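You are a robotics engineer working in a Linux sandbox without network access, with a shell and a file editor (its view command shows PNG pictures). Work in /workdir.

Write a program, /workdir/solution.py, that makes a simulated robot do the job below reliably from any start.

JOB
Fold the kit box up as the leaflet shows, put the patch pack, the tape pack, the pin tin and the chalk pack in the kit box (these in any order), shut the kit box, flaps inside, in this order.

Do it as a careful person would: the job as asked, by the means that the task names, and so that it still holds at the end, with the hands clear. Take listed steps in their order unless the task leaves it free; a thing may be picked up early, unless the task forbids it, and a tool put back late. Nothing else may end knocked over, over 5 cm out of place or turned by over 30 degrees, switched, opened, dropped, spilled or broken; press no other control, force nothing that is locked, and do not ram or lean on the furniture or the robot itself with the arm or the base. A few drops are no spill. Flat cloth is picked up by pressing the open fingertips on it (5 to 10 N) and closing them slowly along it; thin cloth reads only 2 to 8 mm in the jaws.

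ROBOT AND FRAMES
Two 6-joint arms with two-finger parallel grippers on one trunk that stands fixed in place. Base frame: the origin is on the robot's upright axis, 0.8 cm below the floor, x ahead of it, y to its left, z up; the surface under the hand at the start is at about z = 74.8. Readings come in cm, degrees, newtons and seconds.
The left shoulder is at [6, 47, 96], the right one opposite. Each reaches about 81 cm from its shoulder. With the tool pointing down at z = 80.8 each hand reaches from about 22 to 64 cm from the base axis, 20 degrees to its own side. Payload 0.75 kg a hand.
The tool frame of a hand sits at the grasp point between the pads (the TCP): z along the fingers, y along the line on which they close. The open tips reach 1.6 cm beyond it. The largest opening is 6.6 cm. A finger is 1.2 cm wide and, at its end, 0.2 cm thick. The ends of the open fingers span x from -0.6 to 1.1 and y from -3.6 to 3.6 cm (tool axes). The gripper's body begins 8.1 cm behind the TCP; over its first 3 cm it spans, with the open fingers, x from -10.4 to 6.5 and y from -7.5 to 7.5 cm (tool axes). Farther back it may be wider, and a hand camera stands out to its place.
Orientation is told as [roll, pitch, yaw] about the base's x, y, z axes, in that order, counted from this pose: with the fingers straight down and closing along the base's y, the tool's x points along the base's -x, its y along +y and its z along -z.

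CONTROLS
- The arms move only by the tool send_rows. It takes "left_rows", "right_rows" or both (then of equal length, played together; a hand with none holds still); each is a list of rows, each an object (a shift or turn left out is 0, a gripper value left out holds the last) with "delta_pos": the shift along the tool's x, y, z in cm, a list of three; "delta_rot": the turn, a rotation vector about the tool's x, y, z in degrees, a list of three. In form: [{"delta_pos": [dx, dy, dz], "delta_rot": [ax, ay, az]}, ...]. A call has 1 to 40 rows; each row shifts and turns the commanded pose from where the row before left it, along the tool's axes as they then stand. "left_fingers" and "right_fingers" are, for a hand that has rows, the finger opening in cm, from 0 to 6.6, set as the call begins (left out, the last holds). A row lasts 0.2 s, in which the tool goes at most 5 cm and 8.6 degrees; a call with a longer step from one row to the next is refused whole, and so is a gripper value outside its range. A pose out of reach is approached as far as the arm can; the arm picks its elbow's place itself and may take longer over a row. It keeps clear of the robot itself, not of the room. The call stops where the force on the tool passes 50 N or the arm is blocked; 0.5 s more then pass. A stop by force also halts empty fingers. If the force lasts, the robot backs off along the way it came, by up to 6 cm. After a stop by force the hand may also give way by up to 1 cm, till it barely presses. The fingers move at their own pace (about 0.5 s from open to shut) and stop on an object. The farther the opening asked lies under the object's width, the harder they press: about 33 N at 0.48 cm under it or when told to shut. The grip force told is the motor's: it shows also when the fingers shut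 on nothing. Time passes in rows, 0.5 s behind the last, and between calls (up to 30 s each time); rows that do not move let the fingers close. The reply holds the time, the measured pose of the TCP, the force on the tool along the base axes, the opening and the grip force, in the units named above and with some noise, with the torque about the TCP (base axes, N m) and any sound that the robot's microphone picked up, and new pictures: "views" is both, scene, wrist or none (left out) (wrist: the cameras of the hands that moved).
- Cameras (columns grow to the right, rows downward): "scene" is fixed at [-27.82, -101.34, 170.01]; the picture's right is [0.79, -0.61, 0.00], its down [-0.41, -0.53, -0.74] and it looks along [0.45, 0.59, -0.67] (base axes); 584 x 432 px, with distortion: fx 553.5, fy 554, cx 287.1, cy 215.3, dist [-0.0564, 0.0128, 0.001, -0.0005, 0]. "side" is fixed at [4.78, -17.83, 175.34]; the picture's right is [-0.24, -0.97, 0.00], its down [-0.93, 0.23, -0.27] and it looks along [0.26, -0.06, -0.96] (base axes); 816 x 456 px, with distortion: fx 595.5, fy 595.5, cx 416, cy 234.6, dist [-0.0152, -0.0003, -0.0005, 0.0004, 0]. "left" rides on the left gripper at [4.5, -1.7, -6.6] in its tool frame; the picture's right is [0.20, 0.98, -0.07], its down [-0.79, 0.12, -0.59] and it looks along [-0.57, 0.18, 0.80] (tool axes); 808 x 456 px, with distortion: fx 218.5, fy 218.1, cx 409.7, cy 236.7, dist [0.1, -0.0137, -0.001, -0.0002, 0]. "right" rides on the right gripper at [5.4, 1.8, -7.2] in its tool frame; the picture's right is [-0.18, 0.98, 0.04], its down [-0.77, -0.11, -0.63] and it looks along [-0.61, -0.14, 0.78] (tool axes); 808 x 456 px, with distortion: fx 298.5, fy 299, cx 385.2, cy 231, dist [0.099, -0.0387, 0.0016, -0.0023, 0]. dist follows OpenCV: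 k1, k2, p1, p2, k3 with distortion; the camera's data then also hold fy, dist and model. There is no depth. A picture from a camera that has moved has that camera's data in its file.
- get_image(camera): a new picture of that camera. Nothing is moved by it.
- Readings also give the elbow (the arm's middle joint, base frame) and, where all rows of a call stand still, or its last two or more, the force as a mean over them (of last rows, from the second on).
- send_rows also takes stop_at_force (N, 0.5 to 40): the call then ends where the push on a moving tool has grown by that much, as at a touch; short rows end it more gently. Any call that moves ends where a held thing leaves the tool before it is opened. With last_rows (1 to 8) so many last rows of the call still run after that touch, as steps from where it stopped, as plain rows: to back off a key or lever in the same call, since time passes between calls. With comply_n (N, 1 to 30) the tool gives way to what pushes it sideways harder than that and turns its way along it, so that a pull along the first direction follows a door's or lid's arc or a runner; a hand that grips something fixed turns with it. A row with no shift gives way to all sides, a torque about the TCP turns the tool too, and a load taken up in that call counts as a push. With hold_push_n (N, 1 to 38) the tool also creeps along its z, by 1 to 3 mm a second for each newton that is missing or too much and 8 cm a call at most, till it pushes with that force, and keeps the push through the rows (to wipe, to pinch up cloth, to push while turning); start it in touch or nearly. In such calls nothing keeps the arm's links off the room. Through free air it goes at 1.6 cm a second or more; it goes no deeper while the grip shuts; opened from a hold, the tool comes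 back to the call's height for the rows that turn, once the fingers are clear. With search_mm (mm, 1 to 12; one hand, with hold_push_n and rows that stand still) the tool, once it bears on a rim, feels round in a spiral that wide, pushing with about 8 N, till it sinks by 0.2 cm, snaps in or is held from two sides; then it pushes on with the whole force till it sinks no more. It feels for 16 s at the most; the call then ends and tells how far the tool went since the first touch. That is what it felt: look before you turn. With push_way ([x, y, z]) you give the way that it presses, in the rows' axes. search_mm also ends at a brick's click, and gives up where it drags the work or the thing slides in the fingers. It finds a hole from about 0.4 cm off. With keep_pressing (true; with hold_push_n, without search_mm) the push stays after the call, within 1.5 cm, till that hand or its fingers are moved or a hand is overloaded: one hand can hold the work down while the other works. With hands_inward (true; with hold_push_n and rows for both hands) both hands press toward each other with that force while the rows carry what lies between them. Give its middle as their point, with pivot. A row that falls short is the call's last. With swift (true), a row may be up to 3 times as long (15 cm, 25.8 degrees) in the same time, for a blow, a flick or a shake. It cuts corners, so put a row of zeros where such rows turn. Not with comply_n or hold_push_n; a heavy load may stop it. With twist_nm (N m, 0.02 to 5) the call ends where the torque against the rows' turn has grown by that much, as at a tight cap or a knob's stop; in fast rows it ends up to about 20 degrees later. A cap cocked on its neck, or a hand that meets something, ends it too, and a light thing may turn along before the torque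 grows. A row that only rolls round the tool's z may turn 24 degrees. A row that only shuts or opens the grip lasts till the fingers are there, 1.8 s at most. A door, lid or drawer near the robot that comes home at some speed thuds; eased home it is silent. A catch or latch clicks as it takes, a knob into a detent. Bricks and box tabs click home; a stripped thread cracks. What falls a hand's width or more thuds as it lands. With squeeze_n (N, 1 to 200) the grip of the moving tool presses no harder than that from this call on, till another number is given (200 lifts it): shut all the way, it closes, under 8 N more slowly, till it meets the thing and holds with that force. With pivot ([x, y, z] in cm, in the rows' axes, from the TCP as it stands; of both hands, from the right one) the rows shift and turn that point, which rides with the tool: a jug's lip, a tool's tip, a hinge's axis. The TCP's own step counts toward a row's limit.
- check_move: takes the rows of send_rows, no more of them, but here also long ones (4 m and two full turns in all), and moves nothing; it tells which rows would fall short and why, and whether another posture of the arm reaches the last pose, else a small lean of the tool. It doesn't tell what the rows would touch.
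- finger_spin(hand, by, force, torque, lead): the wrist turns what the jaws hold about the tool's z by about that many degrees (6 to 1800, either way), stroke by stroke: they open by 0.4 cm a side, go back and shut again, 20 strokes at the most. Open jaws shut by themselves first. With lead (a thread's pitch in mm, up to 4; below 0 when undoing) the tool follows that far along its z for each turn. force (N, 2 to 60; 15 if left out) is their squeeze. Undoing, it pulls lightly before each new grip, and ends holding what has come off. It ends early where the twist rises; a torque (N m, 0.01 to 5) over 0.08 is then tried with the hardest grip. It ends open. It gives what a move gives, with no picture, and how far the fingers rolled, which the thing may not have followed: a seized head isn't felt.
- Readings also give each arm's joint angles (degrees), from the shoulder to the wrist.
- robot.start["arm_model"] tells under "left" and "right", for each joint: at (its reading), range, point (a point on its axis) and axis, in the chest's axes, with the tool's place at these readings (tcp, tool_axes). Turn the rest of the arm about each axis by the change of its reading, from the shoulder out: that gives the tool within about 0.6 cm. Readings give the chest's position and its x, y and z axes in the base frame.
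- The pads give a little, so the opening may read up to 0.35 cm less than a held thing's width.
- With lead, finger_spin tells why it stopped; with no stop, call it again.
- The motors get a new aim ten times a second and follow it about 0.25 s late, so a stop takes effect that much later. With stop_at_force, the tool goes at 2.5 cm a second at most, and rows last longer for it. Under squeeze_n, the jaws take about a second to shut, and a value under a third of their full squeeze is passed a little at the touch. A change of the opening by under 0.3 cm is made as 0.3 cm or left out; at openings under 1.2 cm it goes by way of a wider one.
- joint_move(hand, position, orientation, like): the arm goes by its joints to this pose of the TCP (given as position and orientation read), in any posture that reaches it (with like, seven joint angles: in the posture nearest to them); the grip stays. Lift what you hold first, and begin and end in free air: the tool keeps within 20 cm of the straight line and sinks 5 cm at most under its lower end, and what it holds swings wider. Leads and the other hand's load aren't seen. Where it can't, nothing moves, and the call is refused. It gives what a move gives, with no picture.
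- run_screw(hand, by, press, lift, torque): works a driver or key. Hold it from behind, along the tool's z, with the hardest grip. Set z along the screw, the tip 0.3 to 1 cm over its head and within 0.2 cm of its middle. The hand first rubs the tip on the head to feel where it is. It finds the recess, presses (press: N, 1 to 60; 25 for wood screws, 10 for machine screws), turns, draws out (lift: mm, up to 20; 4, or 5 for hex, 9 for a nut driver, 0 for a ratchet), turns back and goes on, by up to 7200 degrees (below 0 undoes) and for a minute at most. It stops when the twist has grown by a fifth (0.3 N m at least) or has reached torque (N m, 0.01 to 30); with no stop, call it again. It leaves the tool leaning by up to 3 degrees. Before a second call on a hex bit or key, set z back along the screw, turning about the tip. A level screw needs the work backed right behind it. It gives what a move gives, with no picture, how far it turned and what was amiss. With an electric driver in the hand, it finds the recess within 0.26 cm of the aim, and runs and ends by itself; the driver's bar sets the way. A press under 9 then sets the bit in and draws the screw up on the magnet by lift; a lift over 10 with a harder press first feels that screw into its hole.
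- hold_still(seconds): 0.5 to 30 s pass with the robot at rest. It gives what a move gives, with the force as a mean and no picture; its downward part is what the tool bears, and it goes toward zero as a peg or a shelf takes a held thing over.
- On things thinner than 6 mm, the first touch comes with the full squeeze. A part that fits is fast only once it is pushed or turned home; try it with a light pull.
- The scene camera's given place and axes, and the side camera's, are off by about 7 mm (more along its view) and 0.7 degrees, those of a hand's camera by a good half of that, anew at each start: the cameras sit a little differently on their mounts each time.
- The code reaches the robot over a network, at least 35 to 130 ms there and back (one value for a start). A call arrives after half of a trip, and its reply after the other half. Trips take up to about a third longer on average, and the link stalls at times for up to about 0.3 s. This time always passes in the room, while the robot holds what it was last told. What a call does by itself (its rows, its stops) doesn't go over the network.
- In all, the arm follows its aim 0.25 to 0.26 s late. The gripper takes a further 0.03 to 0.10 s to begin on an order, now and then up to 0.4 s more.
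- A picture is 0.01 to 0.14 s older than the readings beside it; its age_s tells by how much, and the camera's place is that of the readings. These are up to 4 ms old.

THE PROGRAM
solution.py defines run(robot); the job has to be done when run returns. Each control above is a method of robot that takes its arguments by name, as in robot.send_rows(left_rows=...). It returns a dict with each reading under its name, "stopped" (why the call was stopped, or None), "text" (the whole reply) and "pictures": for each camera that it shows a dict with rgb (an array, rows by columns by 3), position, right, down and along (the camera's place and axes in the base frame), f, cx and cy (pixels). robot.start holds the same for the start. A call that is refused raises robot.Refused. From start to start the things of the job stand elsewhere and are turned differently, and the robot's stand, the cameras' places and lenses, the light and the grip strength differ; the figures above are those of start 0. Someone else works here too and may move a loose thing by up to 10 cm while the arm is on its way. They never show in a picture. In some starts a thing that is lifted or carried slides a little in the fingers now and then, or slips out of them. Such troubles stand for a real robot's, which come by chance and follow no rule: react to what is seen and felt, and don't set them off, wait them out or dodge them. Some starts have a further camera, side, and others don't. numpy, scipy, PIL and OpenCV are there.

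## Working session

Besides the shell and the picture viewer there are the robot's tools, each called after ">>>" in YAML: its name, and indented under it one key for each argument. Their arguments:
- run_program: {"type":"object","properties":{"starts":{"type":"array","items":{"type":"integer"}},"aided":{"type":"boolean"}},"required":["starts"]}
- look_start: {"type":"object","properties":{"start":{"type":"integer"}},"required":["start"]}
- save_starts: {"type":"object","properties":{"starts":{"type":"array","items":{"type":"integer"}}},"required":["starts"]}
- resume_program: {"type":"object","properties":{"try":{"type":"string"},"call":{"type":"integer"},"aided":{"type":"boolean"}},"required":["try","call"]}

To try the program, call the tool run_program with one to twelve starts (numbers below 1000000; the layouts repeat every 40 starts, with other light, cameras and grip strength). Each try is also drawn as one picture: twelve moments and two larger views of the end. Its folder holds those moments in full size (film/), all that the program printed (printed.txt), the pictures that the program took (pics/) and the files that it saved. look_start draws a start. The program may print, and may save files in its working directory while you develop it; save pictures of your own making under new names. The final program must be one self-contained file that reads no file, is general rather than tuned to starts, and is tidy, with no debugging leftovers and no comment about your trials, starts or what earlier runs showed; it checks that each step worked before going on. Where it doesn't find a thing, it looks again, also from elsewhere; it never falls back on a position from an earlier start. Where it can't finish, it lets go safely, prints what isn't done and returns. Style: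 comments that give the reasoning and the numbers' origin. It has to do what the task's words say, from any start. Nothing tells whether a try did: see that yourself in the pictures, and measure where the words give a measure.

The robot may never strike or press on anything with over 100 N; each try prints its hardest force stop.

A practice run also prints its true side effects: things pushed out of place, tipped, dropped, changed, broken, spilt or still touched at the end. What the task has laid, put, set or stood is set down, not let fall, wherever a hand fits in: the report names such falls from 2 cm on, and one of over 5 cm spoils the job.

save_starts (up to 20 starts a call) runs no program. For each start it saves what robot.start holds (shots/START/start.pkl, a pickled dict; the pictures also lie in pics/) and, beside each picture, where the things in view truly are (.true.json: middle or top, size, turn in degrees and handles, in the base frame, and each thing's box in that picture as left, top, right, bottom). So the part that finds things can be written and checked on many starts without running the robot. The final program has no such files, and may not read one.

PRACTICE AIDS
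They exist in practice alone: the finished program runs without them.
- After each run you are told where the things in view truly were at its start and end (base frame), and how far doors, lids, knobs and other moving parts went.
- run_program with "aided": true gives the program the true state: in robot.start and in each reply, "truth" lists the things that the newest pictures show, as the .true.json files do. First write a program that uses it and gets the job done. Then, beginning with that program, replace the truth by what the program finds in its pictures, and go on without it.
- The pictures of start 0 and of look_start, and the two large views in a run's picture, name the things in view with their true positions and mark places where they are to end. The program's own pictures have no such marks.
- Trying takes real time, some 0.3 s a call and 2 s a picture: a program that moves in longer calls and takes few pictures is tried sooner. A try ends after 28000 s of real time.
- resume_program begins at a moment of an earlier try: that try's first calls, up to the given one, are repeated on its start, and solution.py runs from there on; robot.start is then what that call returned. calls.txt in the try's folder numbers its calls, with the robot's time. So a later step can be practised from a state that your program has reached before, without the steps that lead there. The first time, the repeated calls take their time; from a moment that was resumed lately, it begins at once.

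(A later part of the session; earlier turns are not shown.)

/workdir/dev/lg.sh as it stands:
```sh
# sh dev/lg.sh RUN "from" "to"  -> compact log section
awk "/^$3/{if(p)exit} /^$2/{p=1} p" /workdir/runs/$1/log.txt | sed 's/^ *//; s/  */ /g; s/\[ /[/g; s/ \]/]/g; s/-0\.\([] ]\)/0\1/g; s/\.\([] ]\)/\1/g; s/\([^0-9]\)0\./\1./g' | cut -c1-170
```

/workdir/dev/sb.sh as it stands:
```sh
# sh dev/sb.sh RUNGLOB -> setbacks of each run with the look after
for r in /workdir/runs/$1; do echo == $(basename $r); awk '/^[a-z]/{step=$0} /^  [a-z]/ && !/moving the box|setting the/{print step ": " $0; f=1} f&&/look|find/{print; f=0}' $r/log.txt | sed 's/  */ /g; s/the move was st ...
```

```bash
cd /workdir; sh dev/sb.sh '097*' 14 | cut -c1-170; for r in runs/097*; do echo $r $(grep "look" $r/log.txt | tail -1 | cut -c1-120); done
```

```text
== 097_start201
bringing the lid's wings inside: a wing stands on its side wall
 [2318] look 0.63 [ 41.2 -9. -20.6] d[-0.9 -0.4 9.4] ba=43(42) li=20(21) tu=82(84) fw=66(66) nw=65(62) | B[0.1 0. 0.2] y0 t0 tin3.
bringing the lid's wings inside: a view is left out:  row 8 (right hand): the arm was blocked
bringing the lid's wings inside: a view is left out: the right hand did not get where it was sent
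bringing the lid's wings inside: a view is left out: the right hand did not get where it was sent
 [2463] look 0.44 [ 38.8 -4.4 -40.6] d[ 0.3 0.5 -3. ] ba=87(19) li=52(84) tu=92(84) fw=80(66) nw=36(92) | B[0.1 4.2 1.4] y0 t8 tin
== 097_start215
== 097_start219
folding up the far side:  row 2 (right hand):  at 50 N 
 [301] look 0.94 [ 35.8 -14.4 -16. ] d[-0. 0. 0.] fs=28(27) |
turning in the near back ear: the chalk pack is not properly between the fingers
 [849] look 0.82 [ 40. -17.8 6.8] d[-0. 0.1 0.1] ns=82(82) nbe=0(-1) |
== 097_start220
folding up the far side:  row 2 (right hand):  at 50 N 
 [517] look 0.91 [ 40.7 -17.6 0.6] d[-0.3 -0.1 0.2] fs=27(28) |
== 097_start224
packing the chalk pack: the box seems to have been moved
 [2010] look 0.45 [38. 2.4 14.9] d[ 0.1 -0. 0.1] |
bringing the lid's wings inside: the box seems to have been moved
 [2128] look 0.60 [38.2 2.3 14.3] d[-0. 0.1 -0.1] ba=42(41) li=4(6) tu=95(93) fw=64(63) nw=65(63) | B[-0. -0.3 0.1] y0 t0 tin2.3
== 097_start227
folding up the far side: the chalk pack is not properly between the fingers
 [239] look 0.88 [ 44.4 -17.6 -1.9] d[-0. 0. 0.] fs=0(0) |
== 097_start228
folding up the far side:  row 1 (right hand):  at 51 N 
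 [312] look 0.92 [ 39.7 -18.1 3. ] d[-0.1 -0.1 0.2] fs=1(0) |
bringing the lid's wings inside: the box seems to have been moved
 [2339] look 0.39 [ 29.7 -15.6 -58.4] d[-0.5 1.4 -9.5] ba=72(56) li=22(18) tu=56(80) fw=85(62) nw=64(8) | B[ 3.4 -0.7 -0. ] y-89 t
== 097_start229
folding up the far side:  row 2 (right hand):  at 50 N 
 [537] look 0.84 [ 35.8 -18. -1. ] d[-0.1 0. -0.3] fs=26(26) |
== 097_start230
== 097_start231
runs/097_start201 [2581] look13 0.14 [ 36.8 -1. -56.8] d[ -2.2 3.3 -16.4] ba=93(3?) li=85(40?) | B[-1.2 11. 0.2] y9 t0 tin4.2
runs/097_start215 [2624] look13 0.30 [ 39.6 -6.3 -36.8] d[ 0.8 0.7 -0.2] ba=68(90?) li=2(92) | B[0.4 0.2 0.3] y0 t0 tin2.0
runs/097_start219 [2263] look 0.53 [ 39.7 -3.8 -34.9] d[ 0.3 0.3 -1.2] ba=90(90) li=92(92) | B[-0.5 -0. 0.2] y0 t0 tin2.2
runs/097_start220 [2219] look 0.59 [ 38.8 -4.3 -38.7] d[ 0. 0.1 -1.6] ba=88(89) li=94(92) | B[ 0. -0.1 0.1] y0 t0 tin2.6
runs/097_start224 [2370] look13 0.43 [ 39.1 -4.3 -35.1] d[ 0.1 0.2 -0.5] ba=88(90?) li=93(92) | B[ 0.1 -0.3 0.1] y0 t0 tin2.3
runs/097_start227 [2361] look 0.44 [ 39.1 -3.8 -33.8] d[-0.2 0.2 2.1] ba=90(90) li=91(91) | B[ 0.2 -0. -0.2] y0 t0 tin2.4
runs/097_start228 [2492] look20 0.08 [ 32.4 -4.5 -32. ] d[-5.6 1.5 5.5] | B[ 8.6 -0.6 -0. ] y-92 t0 tin2.7
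runs/097_start229 [2303] look13 0.20 [ 40. -3.5 -34.1] d[0.4 0.9 0.4] ba=54(89) li=4(93) | B[ 0.1 -0.2 -0. ] y0 t0 tin2.0
runs/097_start230 [2364] look13 0.11 [ 40.5 -5.1 -20. ] d[ 1. -0.8 14.6] ba=90(90?) li=88(92) | B[-1.1 0.5 -0. ] y-15 t0 tin2.0
runs/097_start231 [2089] look 0.58 [ 37.7 -5.9 -36.1] d[0.3 0.5 0.3] ba=89(90?) li=92(92) | B[-0.3 0.1 -0.2] y0 t0 tin2.0
```

```bash
cd /workdir; sh dev/lg.sh 097_start228 bringing zzz | cut -c1-230 | head -70
```

```text
bringing the lid's wings inside
moving the box to [38.0, -6.0, -37.5]
m l [-8.6 .1 3.3] e[0 .1 0] F[0 -1 2] w3.60/0 t-.6 B[0 -.1 0] y0 t0 tin2.5
m l [-8.6 .2 2.9] e[0 .2 -.4] F[1 -1 2] w.18/33 t-.7 B[-.1 -.2 0] y0 t0 tin2.6
m l [-8.8 .2 3.1] e[-.2 .2 -.2] F[-4 1 0] w.18/33 t-.8 B[-.3 -.2 .1] y1 t1 tin2.7
m l [-8.6 .1 3.1] e[0 .1 -.2] F[-6 3 0] w2.19/0 t-.6 B[-.3 -.2 0] y1 t0 tin2.7
m l [-8.6 .1 8.9] e[0 .1 -.1] F[1 -1 -2] w2.19/0 t-.4 B[-.3 -.2 0] y1 t0 tin2.7
[2122] look .55 [37.9 -5.8 -36.9] d[-.1 .2 .6] | B[-.1 -.3 0] y0 t0 tin2.7
m r [4.4 7.5 6.4] e[-.1 -.1 0] F[0 1 2] w.06/0 t-15.0 B[-.1 -.3 0] y0 t0 tin2.7
m r [4.4 7.5 5.9] e[-.1 -.1 .2] F[-2 -9 6] w.00/0 t-15.5 B[-.1 -.3 .2] y0 t1 tin2.7
m r [4.4 7.7 5.8] e[-.1 .1 .1] F[1 1 19] w.00/0 t-14.7 B[-.1 -.3 .4] y0 t3 tin2.7
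m l [-11.2 -15.8 18.9] e[0 -.2 .2] F[-2 2 1] w4.02/0 t17.6 B[-.1 -.2 .1] y0 t1 tin2.7
m l [-9.5 -16.6 11.6] e[0 .2 -.1] F[-4 4 0] w4.02/0 t17.4 B[-.1 -.2 .1] y0 t1 tin2.7
m l [-9.2 -16.7 11.8] e[.3 0 0] F[-1 3 1] w.21/27 t17.4 B[-.1 -.2 .1] y0 t1 tin2.7
m l [-9.7 -4.2 13.7] e[-.2 -.6 .4] F[0 -2 3] w.21/16 t-5.1 B[-.4 .1 0] y-1 t0 tin2.6
m r [4.5 7.6 8.9] e[0 0 .2] F[1 3 -2] w.06/0 t-15.2 B[-.4 .1 0] y-1 t0 tin2.6
m r [10.5 -6.1 15.3] e[1.4 -.4 -.1] F[7 6 -2] w5.10/0 t-14.6 ba=82 li=16 fw=84 nw=50 B[1.5 -2.8 .3] y-19 t2 tin2.4
m l [-9.7 -4.5 13.6] e[-.8 -1.1 .4] F[-9 0 6] w.24/17 t-2.3 r [8.1 -5.5 15.5] e[1.6 -.3 .1] F[8 4 -1] w5.10/0 t-14.3 fw=111 nw=63 B[1.4 -2.7 .4] y-19 t3 tin2.6
m l [-8.9 -4.9 13.5] e[-1.2 -1.5 .3] F[-14 0 6] w.24/18 t2.6 r [7.7 -5.5 15.6] e[1.2 -.3 .1] F[8 2 -1] w5.07/0 t-14.5 ba=76 li=21 nw=87 B[1.3 -2.6 .6] y-18 t4 tin2.6
m l [-8.8 -2.2 12.2] e[-1.1 -1.9 .5] F[-9 -1 8] w.24/17 t4.7 r [7.8 -1.9 14.3] e[1.3 -.1 .2] F[6 -3 2] w5.07/0 t-14.7 li=28 tu=99 fw=108 nw=84 B[1.4 -2.8 1.1] y-19 t8 tin
m l [-8.6 -.1 10.3] e[-1 -1.5 .4] F[-5 -1 6] w.27/18 t6.4 r [7.9 .4 12.6] e[1.3 0 .3] F[5 -3 4] w5.10/0 t-14.6 li=37 tu=102 fw=104 nw=79 B[1.6 -3.4 1.9] y-23 t13 tin2.6
m l [-8.6 .4 9.6] e[-1.1 -2.1 .9] F[-7 1 14] w.27/18 t7.7 r [7.6 1.4 11.4] e[1 -.1 .2] F[4 -8 4] w5.13/0 t-14.6 li=40 fw=98 B[1.5 -3.5 2.3] y-23 t16 tin2.5
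m l [-8.6 .4 9.6] e[-1 -2.3 1.9] F[-13 1 21] w.27/18 t9.1 r [7.7 1.9 10.4] e[1.1 -.1 .3] F[5 -7 5] w5.13/0 t-14.2 fw=89 B[1.6 -3.4 2.4] y-23 t16 tin2.5
m l [-8.8 -1.4 9.5] e[-.6 -2.2 1.8] F[-4 -2 10] w.39/18 t2.9 r [7.7 0 10.4] e[1.1 0 .2] F[3 -2 2] w5.13/0 t-14.3 ri=87 in=92 nw=74 B[1.6 -5.3 2.5] y-23 t17 tin2.5
m r [10.1 -.6 10.8] e[.1 -.1 -.2] F[-2 -5 0] w5.16/0 t-15.1 fw=84 B[1.7 -5.4 2.3] y-23 t16 tin2.5
m r [10.2 -.6 12.9] e[.1 -.1 0] F[-1 1 -3] w5.16/0 t-14.8 tu=94 B[1.7 -5.4 2.3] y-23 t15 tin2.6
m r [.8 -3.8 25.5] e[.1 -.2 -.1] F[2 6 0] w6.57/0 t5.2 li=29 tu=67 fw=63 nw=25 B[5.2 -10.7 5.7] y-60 t40 tin2.6
m r [11.1 -7.2 21] e[0 0 0] F[3 3 -1] w6.57/0 t-31.0 tu=76 B[5.2 -10.7 5.6] y-60 t39 tin2.5
[2191] look -.34 [36.8 -5.9 -25.5] d[-2.3 -1.6 11.4] ba=91(76) li=73(29) tu=8(76) fw=63(63) nw=68(24) | B[4.3 -9 5.6] y-71 t39 tin2.5
[2191] look -.56 [37.8 -2.9 -21.7] d[-1.3 1.3 15.2] ba=90(76) li=92(29) tu=96(76) fw=86(63) nw=66(24) | B[3.8 -12.4 5.5] y-75 t39 tin2.5
m r [6.2 -5.4 24.3] e[0 .1 0] F[1 1 -2] w6.57/0 t-6.8 B[5.1 -10.8 5.5] y-60 t39 tin2.6
m r [-8.2 -5.4 23.1] e[.2 -.1 -.3] F[1 -3 -1] w6.57/0 t8.8 ba=57 li=22 nw=-7 B[1.3 -17.6 5.1] y-102 t37 tin2.6
m r [-8.2 -5.4 23.1] e[.2 -.1 -.3] F[1 -4 -1] w6.57/1 t8.8 B[1.3 -17.6 5.1] y-102 t37 tin2.6
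[2215] look -.01 [39.9 -7.4 -38.1] d[.8 -3.2 -1.2] ba=82(57) li=70(22) tu=58(75) fw=84(62) nw=88(-7) | B[-1 -15.6 5.1] y-100 t37 tin2.6
[2215] look -.09 [42 -3.8 -33.1] d[2.9 .4 3.8] ba=85(57) li=47(22) tu=76(75) fw=83(62) nw=63(-7) | B[-2 -19.7 5.1] y-105 t37 tin2.5
[2215] look6 .11 [36.9 -11.3 -36.9] d[-2.2 -7.1 0] ba=90(57) li=92(22) tu=88(75) fw=80(62) nw=82(-7) | B[-1.2 -10.8 5.1] y-102 t37 tin2.5
[2215] look6 .06 [42.7 -4.1 -40.1] d[3.6 .1 -3.1] ba=89(57) li=29(22) tu=32(75) fw=40(62) nw=47(-7) | B[-.4 -20 5.1] y-98 t37 tin2.5
[2215] look13 .12 [35.7 -12.9 -36.5] d[-3.4 -8.7 .5] ba=90(57) li=91(22) tu=87(75) fw=80(62) nw=81(-7) | B[-1.3 -8.7 5.1] y-102 t37 tin2.5
[2215] look13 .06 [36.1 -12.4 -36.7] d[-3 -8.2 .2] ba=22(57) li=19(22) tu=96(75) fw=68(62) nw=45(-7) | B[-1.2 -9.3 5.1] y-102 t37 tin2.5
m r [-10.3 -4 34.4] e[0 -.2 -.2] F[-1 3 0] w6.57/0 t17.3 B[-1.3 -10.8 5.1] y-102 t37 tin2.6
m r [12.2 -4.5 31] e[-.2 -.1 -.3] F[-2 -2 1] w6.57/0 t-10.1 B[-1.3 -10.8 5.1] y-102 t37 tin2.6
m r [12.2 -4.5 31] e[-.2 -.1 -.3] F[-2 -2 0] w6.57/0 t-10.1 B[-1.3 -10.8 5.1] y-102 t37 tin2.6
m r [-9.6 0 35.8] e[0 .1 0] F[0 1 -2] w6.57/0 t16.9 B[-1.3 -10.8 5.1] y-102 t37 tin2.6
[2273] look6 -.18 [34.1 -12.3 -41.3] d[-5 -8 -4.4] ba=93(57) li=90(22) tu=96(76) fw=58(62) nw=83(-8) | B[1.1 -8.3 5.1] y-97 t37 tin2.6
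[2273] look6 -.39 [38.5 -6.1 -46.6] d[-.6 -1.9 -9.7] ba=92(57) li=76(22) tu=4(76) fw=60(62) nw=82(-8) | B[3.3 -15.6 5.1] y-92 t37 tin2.6
[2273] look13 .43 [30.3 -17 -48.8] d[-8.8 -12.7 -11.9] ba=59(57) li=93(22) tu=57(76) fw=87(62) nw=63(-8) | B[1.1 -2.1 5.1] y-90 t37 tin2.6
[2273] look13 .41 [30.3 -17 -48.8] d[-8.8 -12.7 -11.9] ba=59(57) li=90(22) tu=95(76) fw=87(62) nw=63(-8) | B[1.1 -2.1 5.1] y-90 t37 tin2.6
[2273] look20 .43 [30.3 -17 -48.8] d[-8.8 -12.7 -11.9] ba=59(57) li=93(22) tu=57(76) fw=87(62) nw=63(-8) | B[1.1 -2.1 5.1] y-90 t37 tin2.6
[2273] look20 .41 [30.3 -17 -48.8] d[-8.8 -12.7 -11.9] ba=59(57) li=91(22) tu=95(76) fw=87(62) nw=63(-8) | B[1.1 -2.1 5.1] y-90 t37 tin2.6
m l [-11.6 14.3 8.9] e[.4 .2 1.2] F[0 0 2] w2.22/0 t1.4 li=18 nw=8 B[1.9 -.8 0] y-99 t0 tin2.7
m l [-11.9 14.3 9.7] e[.1 .1 0] F[5 0 -4] w2.22/0 t.0 B[1.9 -.8 0] y-99 t0 tin2.7
moving the box to [38.0, -6.0, -37.5]
the box seems to have been moved
m r [8.7 0 11] e[0 0 0] F[1 1 -3] w3.57/0 t-.0 B[1.9 -.8 0] y-99 t0 tin2.7
[2339] look .39 [29.7 -15.6 -58.4] d[-.5 1.4 -9.5] ba=72(56) li=22(18) tu=56(80) fw=85(62) nw=64(8) | B[3.4 -.7 0] y-89 t0 tin2.7
[2339] look .31 [31.4 -18.3 -58.3] d[1.2 -1.4 -9.4] ba=66(56) li=0(18) tu=56(80) fw=48(62) nw=64(8) | B[.2 -.8 0] y-89 t0 tin2.7
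[2372] look .35 [31.4 -18.4 -58.3] d[1.2 -1.4 -9.5] ba=71(56) li=1(20) tu=56(91) fw=88(62) nw=64(8) | B[.2 -.7 0] y-89 t0 tin2.7
[2372] look .37 [31.4 -18.3 -58.3] d[1.2 -1.4 -9.5] ba=70(56) li=0(20) tu=64(91) fw=40(62) nw=64(8) | B[.2 -.7 0] y-89 t0 tin2.7
[2372] look6 .35 [31.4 -18.4 -58.3] d[1.2 -1.4 -9.5] ba=71(56) li=1(20) tu=56(91) fw=88(62) nw=64(8) | B[.2 -.7 0] y-89 t0 tin2.7
[2372] look6 .37 [31.4 -18.4 -58.3] d[1.2 -1.4 -9.5] ba=66(56) li=3(20) tu=56(91) fw=48(62) nw=64(8) | B[.2 -.7 0] y-89 t0 tin2.7
[2372] look13 .37 [31.4 -18.4 -58.3] d[1.2 -1.4 -9.4] ba=66(56) li=6(20) tu=56(91) fw=44(62) nw=64(8) | B[.2 -.7 0] y-89 t0 tin2.7
[2372] look13 .36 [31.4 -18.4 -58.3] d[1.2 -1.4 -9.5] ba=71(56) li=0(20) tu=60(91) fw=40(62) nw=64(8) | B[.2 -.7 0] y-89 t0 tin2.7
moving the box to [38.0, -6.0, -37.5]
m r [.1 7.5 3.2] e[.1 -.1 -.1] F[-1 0 2] w3.60/0 t4.0 B[3.4 -.7 0] y-89 t0 tin2.7
m r [.3 7.5 3.1] e[.3 -.1 -.2] F[1 -1 2] w.21/33 t4.0 B[3.4 -1 0] y-90 t0 tin2.7
m r [.2 7.3 3.1] e[.2 -.2 -.1] F[0 -6 3] w.21/33 t3.6 ba=45 B[3.4 -1.1 0] y-91 t0 tin2.7
m r [.1 7.5 3.1] e[.1 -.1 -.1] F[0 -3 2] w2.19/0 t3.9 B[3.4 -1.1 0] y-91 t0 tin2.7
m r [0 7.7 9.1] e[0 .1 .1] F[0 1 -2] w2.19/0 t3.9 B[3.4 -1.1 0] y-91 t0 tin2.7
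[2442] look .19 [41.4 -9.1 -39.2] d[3.4 -3.1 -1.7] | B[-1.2 -.7 0] y-89 t0 tin2.7
[2468] look .17 [40.1 -8.2 -38.7] d[2.1 -2.2 -1.2] | ba=42 tu=95 B[.3 -1.5 0] y-85 t0 tin2.7
```

```bash
cd /workdir; for r in 231 227 230 215; do echo == $r; sh dev/lg.sh 097_start$r bringing shutting | grep -A16 "w.[12][0-9]/[12][0-9] t[-0-9.]* " | grep -v "3\.[0-9]\] e" | tail -17 | cut -c1-215; done
```

```text
== 231
m l [-9.4 -15.9 12.6] e[.1 -.3 0] F[-3 3 1] w.21/17 t15.1 B[-.2 -.1 -.2] y1 t0 tin2.3
m r [4.4 7.5 8.6] e[-.1 -.1 -.1] F[0 0 -4] w.00/19 t-19.1 B[-.3 .2 -.2] y0 t0 tin2.3
m r [9.3 -5.7 15.6] e[.1 -.1 0] F[3 6 -1] w5.18/0 t-18.7 ba=84 nw=69 B[-.5 .3 -.2] y2 t0 tin2.3
m l [-8.1 -1 12.1] e[-.4 -.7 .3] F[-2 0 4] w.22/18 t5.3 r [6 -1.7 14.2] e[-.5 0 0] F[1 -4 0] w5.21/1 t-19.7 li=23 B[-1.2 1 -.2] y5 t0 tin2.2
m l [-7.9 .8 10.2] e[-.3 -.6 .3] F[-2 1 4] w.22/18 t7.4 r [6.2 .4 12.4] e[-.4 0 -.1] F[1 -6 0] w5.19/0 t-19.5 li=37 B[-.9 1.5 -.2] y5 t0 tin2.0
m l [-7.8 1.9 9.2] e[-.2 -.6 .4] F[1 0 6] w.24/19 t7.8 r [6.2 1.6 11.3] e[-.4 0 -.1] F[2 -7 1] w5.19/1 t-19.3 li=43 fw=92 nw=103 B[-.7 2 -.2] y5 t0 tin1.9
m l [-7.6 2.4 8.4] e[0 -.3 .6] F[-5 1 8] w.24/18 t6.6 r [6.3 2.3 10.8] e[-.3 .2 .4] F[1 -8 6] w5.24/2 t-19.1 li=47 B[-.6 2.2 -.2] y4 t0 tin2.0
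m l [-8.1 .7 7.9] e[.1 -.1 .2] F[4 0 -2] w.22/18 t.6 r [6.8 .1 10.4] e[.3 .1 .1] F[-1 -4 2] w5.19/0 t-18.8 fw=88 nw=92 B[-.3 .2 -.2] y3 t0 tin2.0
m r [10 -.5 11] e[0 -.1 -.1] F[-2 -5 0] w5.18/0 t-19.1 nw=89 B[0 -.1 -.2] y1 t0 tin2.0
m r [3.3 -1.1 25.3] e[0 -.1 -.1] F[0 2 -3] w6.58/0 t-3.7 ba=90 B[0 -.1 -.2] y0 t0 tin2.2
[2015] look .72 [37.4 -6.4 -36.5] d[.1 -.3 .5] ba=89(90) li=50(49) tu=94(93) fw=88(86) nw=88(88) | B[-.2 .2 -.2] y0 t0 tin2.0
[2015] look .72 [37.4 -6.4 -36.5] d[.1 -.3 .5] ba=89(90) li=50(49) tu=94(93) fw=72(86) nw=80(88) | B[-.3 .1 -.2] y0 t0 tin2.1
== 227
m l [-9.3 -16.8 11.8] e[.1 -.1 0] F[-2 1 1] w.20/17 t16.8 B[.1 0 -.2] y0 t0 tin2.5
m r [4.5 7.6 8.7] e[0 0 0] F[0 2 -3] w.00/0 t-15.0 B[0 .3 -.2] y-1 t0 tin2.4
m r [9.4 -5.8 15.5] e[.3 0 .1] F[3 5 -1] w5.15/0 t-14.9 ba=84 B[-.1 .3 -.2] y-1 t0 tin2.5
m l [-8.1 -1 12.2] e[-.4 -.7 .5] F[-1 0 5] w.23/18 t4.6 r [6 -1.9 14] e[-.5 -.1 -.1] F[1 -5 -1] w5.19/0 t-15.5 li=24 fw=95 B[-.4 .8 -.2] y1 t0 tin2.4
m l [-8 .7 10.3] e[-.4 -.8 .4] F[0 0 4] w.23/17 t6.9 r [6 .3 12] e[-.5 0 -.3] F[2 -6 0] w5.19/1 t-15.5 li=38 B[-.4 1.1 -.2] y2 t0 tin2.3
m l [-7.6 1.8 9.8] e[0 -.6 1.1] F[-3 0 9] w.23/17 t6.7 r [6.4 1.7 11.6] e[-.1 .2 .4] F[1 -8 5] w5.23/2 t-14.9 li=41 B[0 2 -.2] y2 t0 tin2.5
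m l [-7.6 2.4 8.5] e[0 -.4 .8] F[-3 1 9] w.23/15 t6.5 r [6.3 2.4 10.9] e[-.3 .4 .7] F[2 -2 6] w5.19/1 t-14.8 li=47 B[-.1 2.1 -.2] y3 t0 tin2.3
m l [-8.2 .7 8] e[0 -.1 .3] F[5 0 -2] w.23/15 t.4 r [6.7 .3 10.5] e[.2 .3 .4] F[0 -3 3] w5.19/1 t-14.4 fw=91 nw=89 B[0 0 -.2] y1 t0 tin2.4
m r [10.3 -.5 10.9] e[.2 0 -.1] F[-2 -5 1] w5.15/0 t-14.8 fw=87 B[.1 0 -.2] y0 t0 tin2.4
m r [10.2 -.6 12.9] e[.1 -.1 0] F[1 1 -2] w5.15/0 t-15.2 B[.1 0 -.2] y0 t0 tin2.4
m r [3.7 -2.7 25] e[.1 -.1 -.1] F[2 6 0] w6.55/0 t5.3 ba=90 B[.1 0 -.2] y0 t0 tin2.4
m r [-9.4 -5.6 22.3] e[-.1 0 0] F[-3 5 0] w6.55/0 t30.3 B[.1 0 -.2] y0 t0 tin2.4
[2293] look .74 [39.3 -4 -36] d[.3 .4 .8] ba=84(90) li=55(49) tu=92(91) fw=88(87) nw=88(89) | B[.1 -.6 -.2] y0 t0 tin2.4
[2293] look .75 [39.3 -4 -36] d[.3 .4 .8] ba=84(90) li=55(49) tu=92(91) fw=68(87) nw=88(89) | B[.1 -.6 -.2] y0 t0 tin2.4
== 230
m r [4.4 7.6 5.8] e[-.1 0 .1] F[-1 1 16] w.00/0 t-14.8 B[.2 -.6 0] y0 t0 tin2.2
m r [4.4 7.7 5.8] e[-.1 .1 .1] F[-1 -6 21] w.00/0 t-14.9 B[.2 -.6 0] y0 t0 tin2.2
m l [-11.4 -15.1 19] e[-.1 -.2 -.2] F[-5 3 0] w3.89/0 t17.3 B[.2 -.6 0] y0 t0 tin2.2
m l [-9.7 -16.2 12] e[-.2 0 -.2] F[-5 3 1] w3.89/0 t17.1 B[.2 -.6 0] y0 t0 tin2.2
m l [-9.4 -16.4 12.3] e[.2 -.1 .1] F[-2 1 1] w.21/19 t17.4 B[.2 -.6 0] y0 t0 tin2.2
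m l [-9.7 -4.2 14] e[-.1 -.6 .8] F[-1 -1 8] w.21/19 t-5.2 li=15 B[.1 -.3 0] y-2 t0 tin2.2
m r [4.5 7.6 8.8] e[0 0 .1] F[1 1 -3] w.00/0 t-14.8 B[.1 -.3 0] y-2 t0 tin2.2
m r [9.7 -5.9 15.4] e[.5 -.1 0] F[4 6 -2] w5.21/0 t-15.0 ba=84 B[-.1 -.2 0] y0 t0 tin2.0
m l [-7.8 .5 11] e[-.2 -1 1.1] F[-2 -2 8] w.23/19 t6.2 r [6.3 .3 12.4] e[-.3 0 .1] F[1 -7 3] w5.21/0 t-15.3 li=36 B[-.1 1.1 0] y3 t0 tin2.0
m l [-7.6 1.6 10] e[0 -.8 1.2] F[-1 0 8] w.27/19 t4.9 r [6.5 1.5 11.8] e[-.1 0 .7] F[1 -6 8] w5.17/2 t-15.3 li=41 B[.1 1.6 0] y3 t0 tin2.0
m l [-7.4 2.4 8.5] e[.2 -.3 .8] F[0 0 6] w.25/15 t6.4 r [6.4 2.4 11.2] e[-.1 .4 1] F[2 -4 9] w5.17/2 t-15.0 li=46 B[.2 1.7 0] y3 t0 tin2.0
m l [-8.1 .6 8] e[.1 -.2 .4] F[4 -1 -2] w.23/16 t.6 r [6.6 .5 10.9] e[0 .5 .7] F[1 -1 4] w5.14/2 t-14.5 nw=91 B[.3 -.3 0] y3 t0 tin2.0
m r [10.2 -.6 10.9] e[.2 -.1 -.1] F[-2 -6 2] w5.08/0 t-14.9 fw=86 B[.4 -.4 0] y1 t0 tin2.1
m r [10.2 -.6 13] e[.1 -.1 .1] F[0 2 -3] w5.08/0 t-15.1 B[.4 -.4 0] y1 t0 tin2.0
m r [6.6 -3 24.2] e[.1 0 0] F[1 5 0] w6.57/0 t-7.0 ba=90 B[.4 -.4 0] y1 t0 tin2.0
[2267] look .65 [39.6 -4.3 -34.5] d[.2 0 1.9] ba=86(90) li=52(49) tu=90(91) fw=84(86) nw=88(89) | B[.3 -.7 0] y0 t0 tin2.1
[2267] look .48 [40 -3.7 -34.7] d[.7 .6 1.7] ba=78(90) li=60(49) tu=89(91) fw=84(86) nw=76(89) | B[.3 -1.4 0] y0 t0 tin2.1
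== 215
m r [4.6 7.6 5.7] e[.1 0 0] F[0 -1 15] w.00/10 t-14.9 B[.5 .3 .3] y0 t0 tin2.3
m r [4.6 7.6 5.7] e[.1 0 0] F[2 2 20] w.00/10 t-14.7 B[.5 .3 .3] y0 t0 tin2.3
m l [-11 -14.6 19.3] e[.1 -.3 0] F[-1 -1 1] w3.95/0 t15.6 B[.5 .3 .3] y0 t0 tin2.3
m l [-9.6 -15.9 12] e[-.1 0 -.4] F[-4 3 0] w3.95/0 t15.1 B[.5 .3 .3] y0 t0 tin2.3
m l [-9.4 -16 12.2] e[.1 -.2 -.2] F[0 -1 1] w.20/20 t15.4 B[.5 .3 .3] y0 t0 tin2.3
m r [4.5 7.5 8.8] e[0 -.1 .1] F[1 2 -3] w.00/11 t-14.9 B[.4 .5 .3] y-1 t0 tin2.2
m r [9.3 -5.7 15.4] e[.1 0 0] F[3 5 0] w5.22/0 t-14.9 ba=84 B[.2 .8 .3] y0 t0 tin2.2
m l [-8.1 -1.3 12.3] e[-.4 -1 .6] F[-5 -2 5] w.20/20 t4.8 r [6.1 -1.8 14] e[-.5 0 -.1] F[0 -5 -1] w5.38/1 t-15.6 li=23 fw=94 B[0 1.5 .3] y3 t0 tin2.0
m l [-7.9 .4 10.6] e[-.3 -1.1 .7] F[-5 0 8] w.20/19 t6.8 r [6.1 .2 12.1] e[-.5 -.2 -.2] F[1 -6 1] w5.17/1 t-15.3 li=36 fw=98 B[.2 1.8 .3] y3 t0 tin2.1
m l [-7.6 1.6 9.9] e[0 -.9 1.1] F[-2 -1 9] w.23/19 t5.9 r [6.4 1.6 11.7] e[-.2 .1 .5] F[1 -8 7] w5.20/2 t-14.9 li=40 B[.5 2.6 .3] y4 t0 tin2.1
m l [-7.5 2.2 8.4] e[.1 -.5 .7] F[-1 0 6] w.23/20 t6.8 r [6.3 2.2 10.9] e[-.2 .2 .8] F[2 -6 9] w5.20/2 t-15.0 li=45 B[.5 2.7 .3] y4 t0 tin2.0
m l [-8.2 .5 8] e[0 -.3 .3] F[5 1 -3] w.23/19 t.6 r [6.6 .1 10.6] e[.1 .1 .4] F[0 -2 3] w5.15/2 t-14.4 fw=95 nw=92 B[.6 .6 .3] y2 t0 tin2.0
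m r [10.1 -.8 10.7] e[0 -.3 -.3] F[-4 -6 0] w5.08/0 t-15.1 fw=85 B[.7 .5 .3] y1 t0 tin2.0
m r [10.2 -.8 12.9] e[.1 -.2 0] F[-1 1 -2] w5.08/0 t-15.3 B[.7 .5 .3] y1 t0 tin1.9
m r [6.8 -4.8 24] e[0 -.1 -.1] F[0 1 -1] w6.58/0 t-6.6 ba=90 B[.7 .5 .3] y1 t0 tin1.9
[2533] look .58 [38.9 -7.1 -36.5] d[-.2 -.6 1.2] ba=95(90) li=43(48) tu=93(93) fw=84(85) nw=79(90) | B[.6 1 .3] y0 t0 tin2.0
[2533] look .57 [38.9 -7.1 -36.5] d[-.2 -.6 1.2] ba=95(90) li=43(48) tu=93(93) fw=84(85) nw=79(90) | B[.6 1 .3] y0 t0 tin2.0
```

```bash
cd /workdir; sh dev/lg.sh 097_start201 bringing zzz | cut -c1-215 | sed -n 8,62p
```

```text
[2209] look .60 [40.1 -12 -30] d[.1 0 0] | B[-.1 -.2 .2] y0 t0 tin1.9
m r [4.5 7.5 6.1] e[0 -.1 -.3] F[-2 -3 2] w.00/16 t-15.7 B[-.1 -.2 .2] y0 t0 tin1.9
m r [4.5 7.5 5.5] e[0 -.1 -.2] F[2 3 3] w.00/16 t-15.1 B[-.1 -.2 .2] y0 t0 tin1.9
m r [4.5 7.6 5.5] e[0 0 -.2] F[2 3 16] w.00/16 t-14.9 B[-.1 -.2 .2] y0 t0 tin1.9
m r [4.5 7.6 5.5] e[0 0 -.2] F[-2 -4 18] w.00/16 t-14.8 B[-.1 -.2 .2] y0 t0 tin1.9
m r [4.5 7.6 5.5] e[0 0 -.2] F[2 3 19] w.00/15 t-14.7 B[-.1 -.2 .2] y0 t0 tin1.9
m l [-12.1 -14.9 18.8] e[0 -.2 -.2] F[-2 3 -1] w4.05/0 t21.7 B[-.1 -.2 .2] y0 t0 tin1.9
m l [-10.1 -15.9 12.1] e[-.2 .1 -.2] F[-5 7 -1] w4.05/0 t21.7 B[-.1 -.2 .2] y0 t0 tin1.9
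m l [-10 -16.2 12.2] e[-.1 -.2 -.1] F[-5 5 1] w.22/17 t21.6 B[0 -.2 .2] y0 t0 tin2.0
m l [-10.5 -5.1 14.1] e[-.5 -1.2 .8] F[-2 -2 7] w.27/18 t-6.3 li=14 B[-.3 0 .2] y-1 t0 tin2.0
m r [4.7 7.6 8.8] e[.2 0 .1] F[1 1 -3] w.00/16 t-14.4 B[.2 .3 .2] y-2 t0 tin2.0
m r [10 -6.1 15.3] e[.8 -.4 -.2] F[5 4 0] w5.21/0 t-14.4 ba=79 li=17 nw=59 B[-.3 .8 .3] y1 t0 tin1.9
m l [-9.1 -4 13.9] e[-.3 -.6 .7] F[-8 3 7] w.22/17 t-2.6 r [7 -5.4 15.4] e[.4 -.2 0] F[7 4 0] w4.97/1 t-14.8 fw=87 nw=80 B[-.5 .9 .3] y2 t0 tin1.8
m l [-8 -4.1 13.9] e[-.4 -.7 .7] F[-8 1 4] w.22/17 t2.3 r [6.3 -5.1 15.4] e[-.3 .1 0] F[4 2 -2] w5.29/0 t-15.0 li=20 fw=95 nw=103 B[-.7 1.1 .3] y4 t0 tin1.7
m l [-8.1 -1.2 12.7] e[-.4 -.9 .9] F[0 -1 7] w.22/17 t4.9 r [6.1 -1.6 14] e[-.5 .2 -.1] F[0 -5 1] w5.29/0 t-15.3 B[-.7 1.1 .2] y4 t0 tin1.8
m l [-7.8 .7 10.8] e[-.2 -.8 .9] F[-2 -1 6] w.24/17 t7.1 r [6.1 .5 12.2] e[-.5 .2 -.1] F[-1 -6 0] w5.18/0 t-15.2 li=36 fw=99 B[-.4 1.5 .2] y5 t0 tin1.7
m l [-7.8 1.4 10.1] e[-.2 -1.1 1.3] F[-1 1 9] w.24/17 t6.2 r [6.4 1.7 11.4] e[-.2 .2 .3] F[-1 -8 6] w5.27/2 t-15.0 li=40 fw=94 B[-.2 1.8 .2] y5 t0 tin1.8
m l [-7.5 1.8 9.6] e[0 -.9 1.9] F[-7 3 12] w.27/18 t4.8 r [6.6 2.3 11.1] e[0 .3 1] F[1 -10 13] w5.35/4 t-14.8 li=43 B[0 2.1 .2] y5 t0 tin1.7
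m l [-8.4 -3.6 13] e[-.2 -.3 -.1] F[4 -1 -2] w.22/16 t.2 r [6.9 -5.5 15.3] e[.3 -.3 -.1] F[5 4 -4] w5.18/0 t-15.3 li=34 tu=91 fw=90 nw=88 B[.3 -2.4 1.2] y-1 t5 tin2.1
m l [-7.1 -3.1 13.2] e[.1 .3 0] F[-12 4 2] w.24/17 t3.6 r [6.3 -5.4 15.4] e[-.2 -.2 -.1] F[5 0 -4] w5.18/0 t-15.6 fw=113 nw=101 B[.8 -2.1 1] y-3 t5 tin2.2
m l [-7.3 -.4 11.7] e[-.1 0 -.1] F[-6 1 2] w.22/16 t7.4 r [6.1 -1.7 13.7] e[-.5 .1 -.4] F[-1 -7 -2] w5.18/0 t-15.9 fw=109 nw=104 B[.2 -.7 .8] y-2 t3 tin2.3
m l [-7.2 1 10.3] e[0 -.4 .3] F[-3 0 4] w.22/16 t9.7 r [6 .5 12.2] e[-.5 .1 -.1] F[1 -7 1] w5.18/0 t-15.7 li=39 B[.3 1 .4] y0 t1 tin2.4
m l [-7.3 1.8 10.2] e[-.1 -.6 1.4] F[2 -1 2] w.22/16 t10.1 r [6 1.8 11.9] e[-.5 .3 .7] F[0 -9 8] w5.32/3 t-15.2 tu=88 fw=106 B[.1 2 .2] y1 t0 tin2.4
m l [-7.1 2.2 9.8] e[0 -.5 2] F[-1 2 9] w.22/17 t9.8 r [6.1 2.4 11.6] e[-.4 .4 1.4] F[2 -10 16] w5.32/6 t-15.0 li=42 B[.1 2.2 .2] y2 t0 tin2.3
m l [-8.5 -3.6 12.7] e[-.3 -.3 -.4] F[5 -1 -3] w.22/16 t-.2 r [7 -5.4 15.1] e[.4 -.2 -.3] F[6 6 -2] w5.10/0 t-15.1 li=37 tu=84 fw=92 nw=88 B[.1 -2.5 1] y-2 t5 tin2.7
m l [-10.5 -4.1 12.7] e[-.5 -.2 -.6] F[3 -2 -4] w.22/17 t-8.0 r [6.9 -5.4 15.3] e[.3 -.2 -.2] F[5 6 -1] w5.08/0 t-15.0 fw=74 nw=62 B[-.1 -1.2 1.4] y6 t5 tin3.4
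m r [13.6 -6.2 15.2] e[0 0 -.3] F[-5 -4 0] w5.05/0 t-15.4 fw=66 B[0 -.7 1.4] y8 t5 tin3.4
m l [-10.2 -7.2 13.5] e[-.2 .1 -.7] F[1 0 -4] w.22/17 t.6 ba=70 li=32 nw=66 B[-.1 -1.2 1.7] y11 t7 tin3.5
a wing stands on its side wall
m r [13.7 -6.2 17] e[.1 0 -.4] F[0 1 -2] w5.05/0 t-15.4 B[-.1 -1.2 1.7] y11 t7 tin3.5
m l [-10.1 -7.2 13.7] e[-.1 .1 -.4] F[1 -1 -2] w2.21/0 t1.1 ba=42 li=21 nw=62 B[-.5 -.8 .2] y9 t0 tin3.4
m l [-10.2 -7.3 15.7] e[-.2 0 -.4] F[1 0 -3] w2.21/0 t1.1 B[-.5 -.8 .2] y9 t0 tin3.4
[2318] look .63 [41.2 -9 -20.6] d[-.9 -.4 9.4] ba=43(42) li=20(21) tu=82(84) fw=66(66) nw=65(62) | B[.1 0 .2] y0 t0 tin3.4
[2318] look .64 [41.1 -9 -20.6] d[-.9 -.4 9.4] ba=44(42) li=19(21) tu=85(84) fw=66(66) nw=65(62) | B[.1 0 .2] y0 t0 tin3.4
moving the box to [36.0, -8.0, -37.5]
m r [8.5 -.1 3.2] e[-.1 -.1 -.1] F[1 1 2] w3.46/0 t-1.1 B[.1 0 .2] y0 t0 tin3.4
m r [8.4 -.1 3] e[-.2 -.1 -.3] F[-1 -1 3] w.22/20 t-.9 B[-.4 0 .2] y0 t0 tin3.4
m r [8.7 -.2 3.1] e[.2 -.2 -.2] F[1 3 5] w.19/21 t-1.1 B[.1 -.1 .3] y0 t0 tin3.4
m r [8.5 -.3 2.8] e[-.1 -.3 -.5] F[1 2 1] w2.19/0 t-1.2 B[.1 -.1 .2] y0 t0 tin3.4
m r [8.5 .1 9.2] e[-.1 .1 .2] F[1 2 -3] w2.19/0 t-1.1 B[.1 -.1 .2] y0 t0 tin3.4
[2372] look .51 [36.2 -8.1 -37.5] d[.2 -.1 0] | B[-.1 -.1 .2] y0 t0 tin3.4
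m r [4.3 7.5 6.3] e[-.2 -.1 -.1] F[0 0 2] w.00/15 t-19.2 B[-.1 -.1 .2] y0 t0 tin3.4
m r [4.3 7.5 5.4] e[-.2 -.1 -.3] F[0 -1 2] w.00/15 t-19.3 B[0 0 .2] y0 t0 tin3.4
m r [4.3 7.5 5.4] e[-.2 -.1 -.3] F[-2 -3 13] w.00/15 t-19.2 B[0 0 .2] y0 t0 tin3.4
m r [4.3 7.5 5.4] e[-.2 -.1 -.3] F[-1 -2 18] w.00/15 t-19.2 B[0 0 .2] y0 t0 tin3.4
m r [4.3 7.5 5.4] e[-.2 -.1 -.3] F[-2 -5 20] w.00/15 t-19.1 B[0 0 .2] y0 t0 tin3.4
m l [-11.3 -11 19.3] e[-.1 -.1 -.2] F[-4 3 0] w4.02/0 t10.2 B[0 0 .2] y0 t0 tin3.4
m l [-9.5 -13.5 13] e[0 0 -.1] F[-3 1 0] w4.02/0 t10.3 B[0 0 .2] y0 t0 tin3.4
m l [-9.3 -13.7 13.2] e[.1 -.2 .1] F[-2 1 0] w.19/20 t10.8 nw=67 B[0 0 .3] y0 t0 tin3.4
m l [-10 -4.9 13.9] e[-.4 -1.3 .7] F[-1 -2 6] w.22/21 t-4.8 B[-.3 .3 .2] y-1 t0 tin3.4
m r [4.4 7.7 8.8] e[-.1 .1 .1] F[1 0 -2] w.00/14 t-19.0 li=32 nw=61 B[.8 1 .2] y-6 t0 tin3.5
m r [10.8 -6.3 15.7] e[1.7 -.6 .1] F[7 4 -1] w5.16/0 t-18.3 ba=61 li=36 fw=77 B[.5 1.2 .3] y-5 t0 tin3.5
m l [-10.3 -5.2 13] e[-1.4 -1.8 -.1] F[-12 0 3] w.24/21 t-1.9 r [8.9 -5.4 15.8] e[2.3 -.3 .2] F[11 4 0] w5.10/0 t-17.9 ba=52 li=45 fw=96 nw=85 B[-1.6 2.2 .5] y1 t2 tin3.4
m l [-9.6 -5.7 12.9] e[-1.9 -2.3 -.2] F[-16 0 3] w.27/21 t2.9 r [8.4 -5.4 15.8] e[1.8 -.2 .2] F[12 3 0] w5.05/0 t-18.0 ba=49 li=49 fw=93 nw=110 B[-2.2 2.1 .6] y2 t2 tin3.
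m l [-9.5 -3.1 11.9] e[-1.9 -2.9 .1] F[-8 -2 5] w.22/21 t5.1 r [8.6 -1.9 14.2] e[2 -.2 -.1] F[8 -4 1] w5.08/0 t-18.9 ba=44 li=63 fw=87 B[-2.7 3.7 .3] y3 t0 tin3.4
```

```bash
cd /workdir; for r in 231 227 230 215 229 219 220 224; do echo == $r; sh dev/lg.sh 097_start$r bringing shutting | grep "^m l.* r \[" | tail -3 | head -2 | cut -c1-175;  sh dev/lg.sh 097_start$r shutting zzz | grep -B1 "^m l.* r \[" | cut -c1-175; done
```

```text
== 231
m l [-7.8 1.9 9.2] e[-.2 -.6 .4] F[1 0 6] w.24/19 t7.8 r [6.2 1.6 11.3] e[-.4 0 -.1] F[2 -7 1] w5.19/1 t-19.3 li=43 fw=92 nw=103 B[-.7 2 -.2] y5 t0 tin1.9
m l [-7.6 2.4 8.4] e[0 -.3 .6] F[-5 1 8] w.24/18 t6.6 r [6.3 2.3 10.8] e[-.3 .2 .4] F[1 -8 6] w5.24/2 t-19.1 li=47 B[-.6 2.2 -.2] y4 t0 tin2.0
m l [.2 7.5 9.1] e[.2 .8 0] F[0 1 2] w.00/0 t.1 tu=107 B[-.3 .8 -.2] y0 t0 tin2.1
m l [.1 7.7 6.1] e[.1 .6 -.1] F[-4 1 2] w.00/0 t.2 r [.1 .6 7.5] e[.1 0 0] F[1 -6 2] w.00/1 t18.6 li=76 tu=112 B[-.3 .7 -.2] y0 t0 tin2.0
== 227
m l [-7.6 1.8 9.8] e[0 -.6 1.1] F[-3 0 9] w.23/17 t6.7 r [6.4 1.7 11.6] e[-.1 .2 .4] F[1 -8 5] w5.23/2 t-14.9 li=41 B[0 2 -.2] y2 t0 tin2.5
m l [-7.6 2.4 8.5] e[0 -.4 .8] F[-3 1 9] w.23/15 t6.5 r [6.3 2.4 10.9] e[-.3 .4 .7] F[2 -2 6] w5.19/1 t-14.8 li=47 B[-.1 2.1 -.2] y3 t0 tin2.3
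m l [.1 7.1 9] e[.1 .4 -.1] F[1 1 2] w.00/16 t-.1 tu=97 B[-.1 .3 -.2] y1 t0 tin2.4
m l [.3 7.3 6.2] e[.3 .2 0] F[-3 0 2] w.00/16 t.1 r [0 .7 7.7] e[0 .1 .2] F[0 -5 2] w.08/0 t18.9 li=75 tu=102 B[0 .2 -.2] y1 t0 tin2.4
== 230
m l [-7.6 1.6 10] e[0 -.8 1.2] F[-1 0 8] w.27/19 t4.9 r [6.5 1.5 11.8] e[-.1 0 .7] F[1 -6 8] w5.17/2 t-15.3 li=41 B[.1 1.6 0] y3 t0 tin2.0
m l [-7.4 2.4 8.5] e[.2 -.3 .8] F[0 0 6] w.25/15 t6.4 r [6.4 2.4 11.2] e[-.1 .4 1] F[2 -4 9] w5.17/2 t-15.0 li=46 B[.2 1.7 0] y3 t0 tin2.0
m l [.1 7.3 9] e[.1 .6 -.1] F[-1 1 1] w.00/6 t-.1 tu=103 B[.2 .1 0] y0 t0 tin2.0
m l [.1 7.4 6.1] e[.1 .3 -.1] F[-5 1 2] w.00/6 t-.1 r [-.1 .7 7.7] e[-.1 .1 .2] F[0 -5 4] w.00/0 t19.0 li=76 tu=109 B[.2 .1 0] y0 t0 tin2.0
== 215
m l [-7.6 1.6 9.9] e[0 -.9 1.1] F[-2 -1 9] w.23/19 t5.9 r [6.4 1.6 11.7] e[-.2 .1 .5] F[1 -8 7] w5.20/2 t-14.9 li=40 B[.5 2.6 .3] y4 t0 tin2.1
m l [-7.5 2.2 8.4] e[.1 -.5 .7] F[-1 0 6] w.23/20 t6.8 r [6.3 2.2 10.9] e[-.2 .2 .8] F[2 -6 9] w5.20/2 t-15.0 li=45 B[.5 2.7 .3] y4 t0 tin2.0
m l [-.1 7.4 8.9] e[-.1 .7 -.2] F[-2 0 2] w.00/3 t-.4 tu=110 B[.7 1.3 .3] y0 t0 tin2.1
m l [.2 7.5 6] e[.2 .4 -.2] F[-5 0 2] w.00/3 t-.3 r [.1 .7 7.6] e[.1 .1 .1] F[0 -5 3] w.00/9 t18.7 li=75 tu=117 B[.7 1.3 .3] y0 t0 tin2.1
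== 229
m l [-7.8 1.4 9.8] e[-.2 -1 1.1] F[-4 0 8] w.24/19 t6.2 r [6.3 1.5 11.8] e[-.2 -.1 .6] F[2 -10 8] w5.24/2 t-15.1 li=40 B[-.2 2.1 0] y4 t0 tin2.1
m l [-7.7 2.4 8.1] e[-.1 -.4 .4] F[-6 1 8] w.24/16 t6.4 r [6.4 2.3 10.9] e[-.1 .3 .7] F[1 -7 8] w5.20/1 t-14.8 li=47 nw=100 B[-.1 2.3 0] y4 t0 tin2.1
m l [.1 7.3 9] e[.1 .6 -.1] F[2 1 2] w.00/15 t-.0 tu=104 B[0 .8 0] y0 t0 tin2.0
m l [.1 7.4 6.1] e[.1 .3 -.1] F[-4 1 2] w.00/16 t.2 r [-.1 .7 7.7] e[-.1 .1 .2] F[0 -4 4] w.00/0 t18.9 li=75 tu=110 B[0 .8 0] y0 t0 tin2.0
== 219
m l [-8.1 .8 9.7] e[-.6 -1.7 .9] F[-2 -3 7] w.24/21 t4.2 r [6 1.2 11.8] e[-.6 -.4 .6] F[0 -17 11] w5.43/7 t-15.9 li=42 nbe=108 nw=100 B[-.9 .8 .2] y3 t0 tin2.2
m l [-8.1 1.7 8] e[-.5 -1.1 .2] F[-2 -2 2] w.24/22 t4.4 r [5.9 2 11] e[-.7 0 .8] F[0 -12 12] w5.38/8 t-15.1 li=48 B[-.9 1 .2] y3 t0 tin2.2
m l [0 7.3 8.9] e[0 .6 -.2] F[-3 1 2] w.06/0 t.3 tu=105 B[-.4 .4 .2] y0 t0 tin2.2
m l [.1 7.6 6.1] e[.1 .5 -.1] F[-5 2 2] w.06/0 t.1 r [-.1 .7 7.8] e[-.1 .1 .3] F[0 -6 5] w.01/0 t19.0 li=74 tu=111 B[-.4 .4 .2] y0 t0 tin2.2
== 220
m l [-7.7 1.6 9.6] e[-.1 -.9 .9] F[-3 0 8] w.23/17 t5.7 r [6.3 1.4 11.4] e[-.2 -.1 .2] F[1 -9 4] w5.25/2 t-15.3 li=43 B[-.1 1.3 .1] y1 t0 tin2.6
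m l [-7.6 2.2 8.3] e[-.1 -.5 .6] F[-2 -1 6] w.23/15 t6.1 r [6.3 2.2 10.8] e[-.3 .2 .6] F[2 -7 7] w5.28/2 t-14.9 li=48 B[-.1 1.5 .1] y2 t0 tin2.5
m l [.1 7 8.9] e[.1 .3 -.2] F[0 1 2] w.00/21 t-.0 tu=99 B[-.1 .1 .1] y0 t0 tin2.6
m l [.2 7.2 6.4] e[.2 .1 .2] F[-6 0 5] w.00/22 t.3 r [-.1 .7 7.7] e[-.1 .1 .2] F[0 -3 3] w.00/0 t19.2 li=74 tu=102 B[-.1 .1 .1] y0 t0 tin2.6
== 224
m l [-7.8 1.2 9.9] e[-.2 -1.3 1.1] F[-4 0 9] w.22/22 t5.4 r [6.3 1.4 11.7] e[-.3 -.1 .5] F[1 -11 7] w5.34/3 t-15.4 li=41 nbe=101 B[-.1 1.1 .1] y2 t0 tin2.3
m l [-7.6 1.9 8.6] e[-.1 -.8 .9] F[-6 1 9] w.22/22 t5.7 r [6.3 2.2 11] e[-.3 .2 .9] F[1 -11 10] w5.34/3 t-15.0 li=46 B[-.1 1.2 .1] y2 t0 tin2.3
m l [.1 7.2 9.1] e[.1 .5 0] F[-1 2 2] w.04/0 t.1 tu=96 B[.1 -.1 .1] y0 t0 tin2.4
m l [.1 7.4 6.1] e[.1 .3 -.1] F[-4 2 2] w.04/0 t.2 r [-.1 .7 7.6] e[-.1 .1 .1] F[0 -4 4] w.00/0 t18.8 li=75 tu=105 nw=88 B[.1 -.1 .1] y0 t0 tin2.4
```

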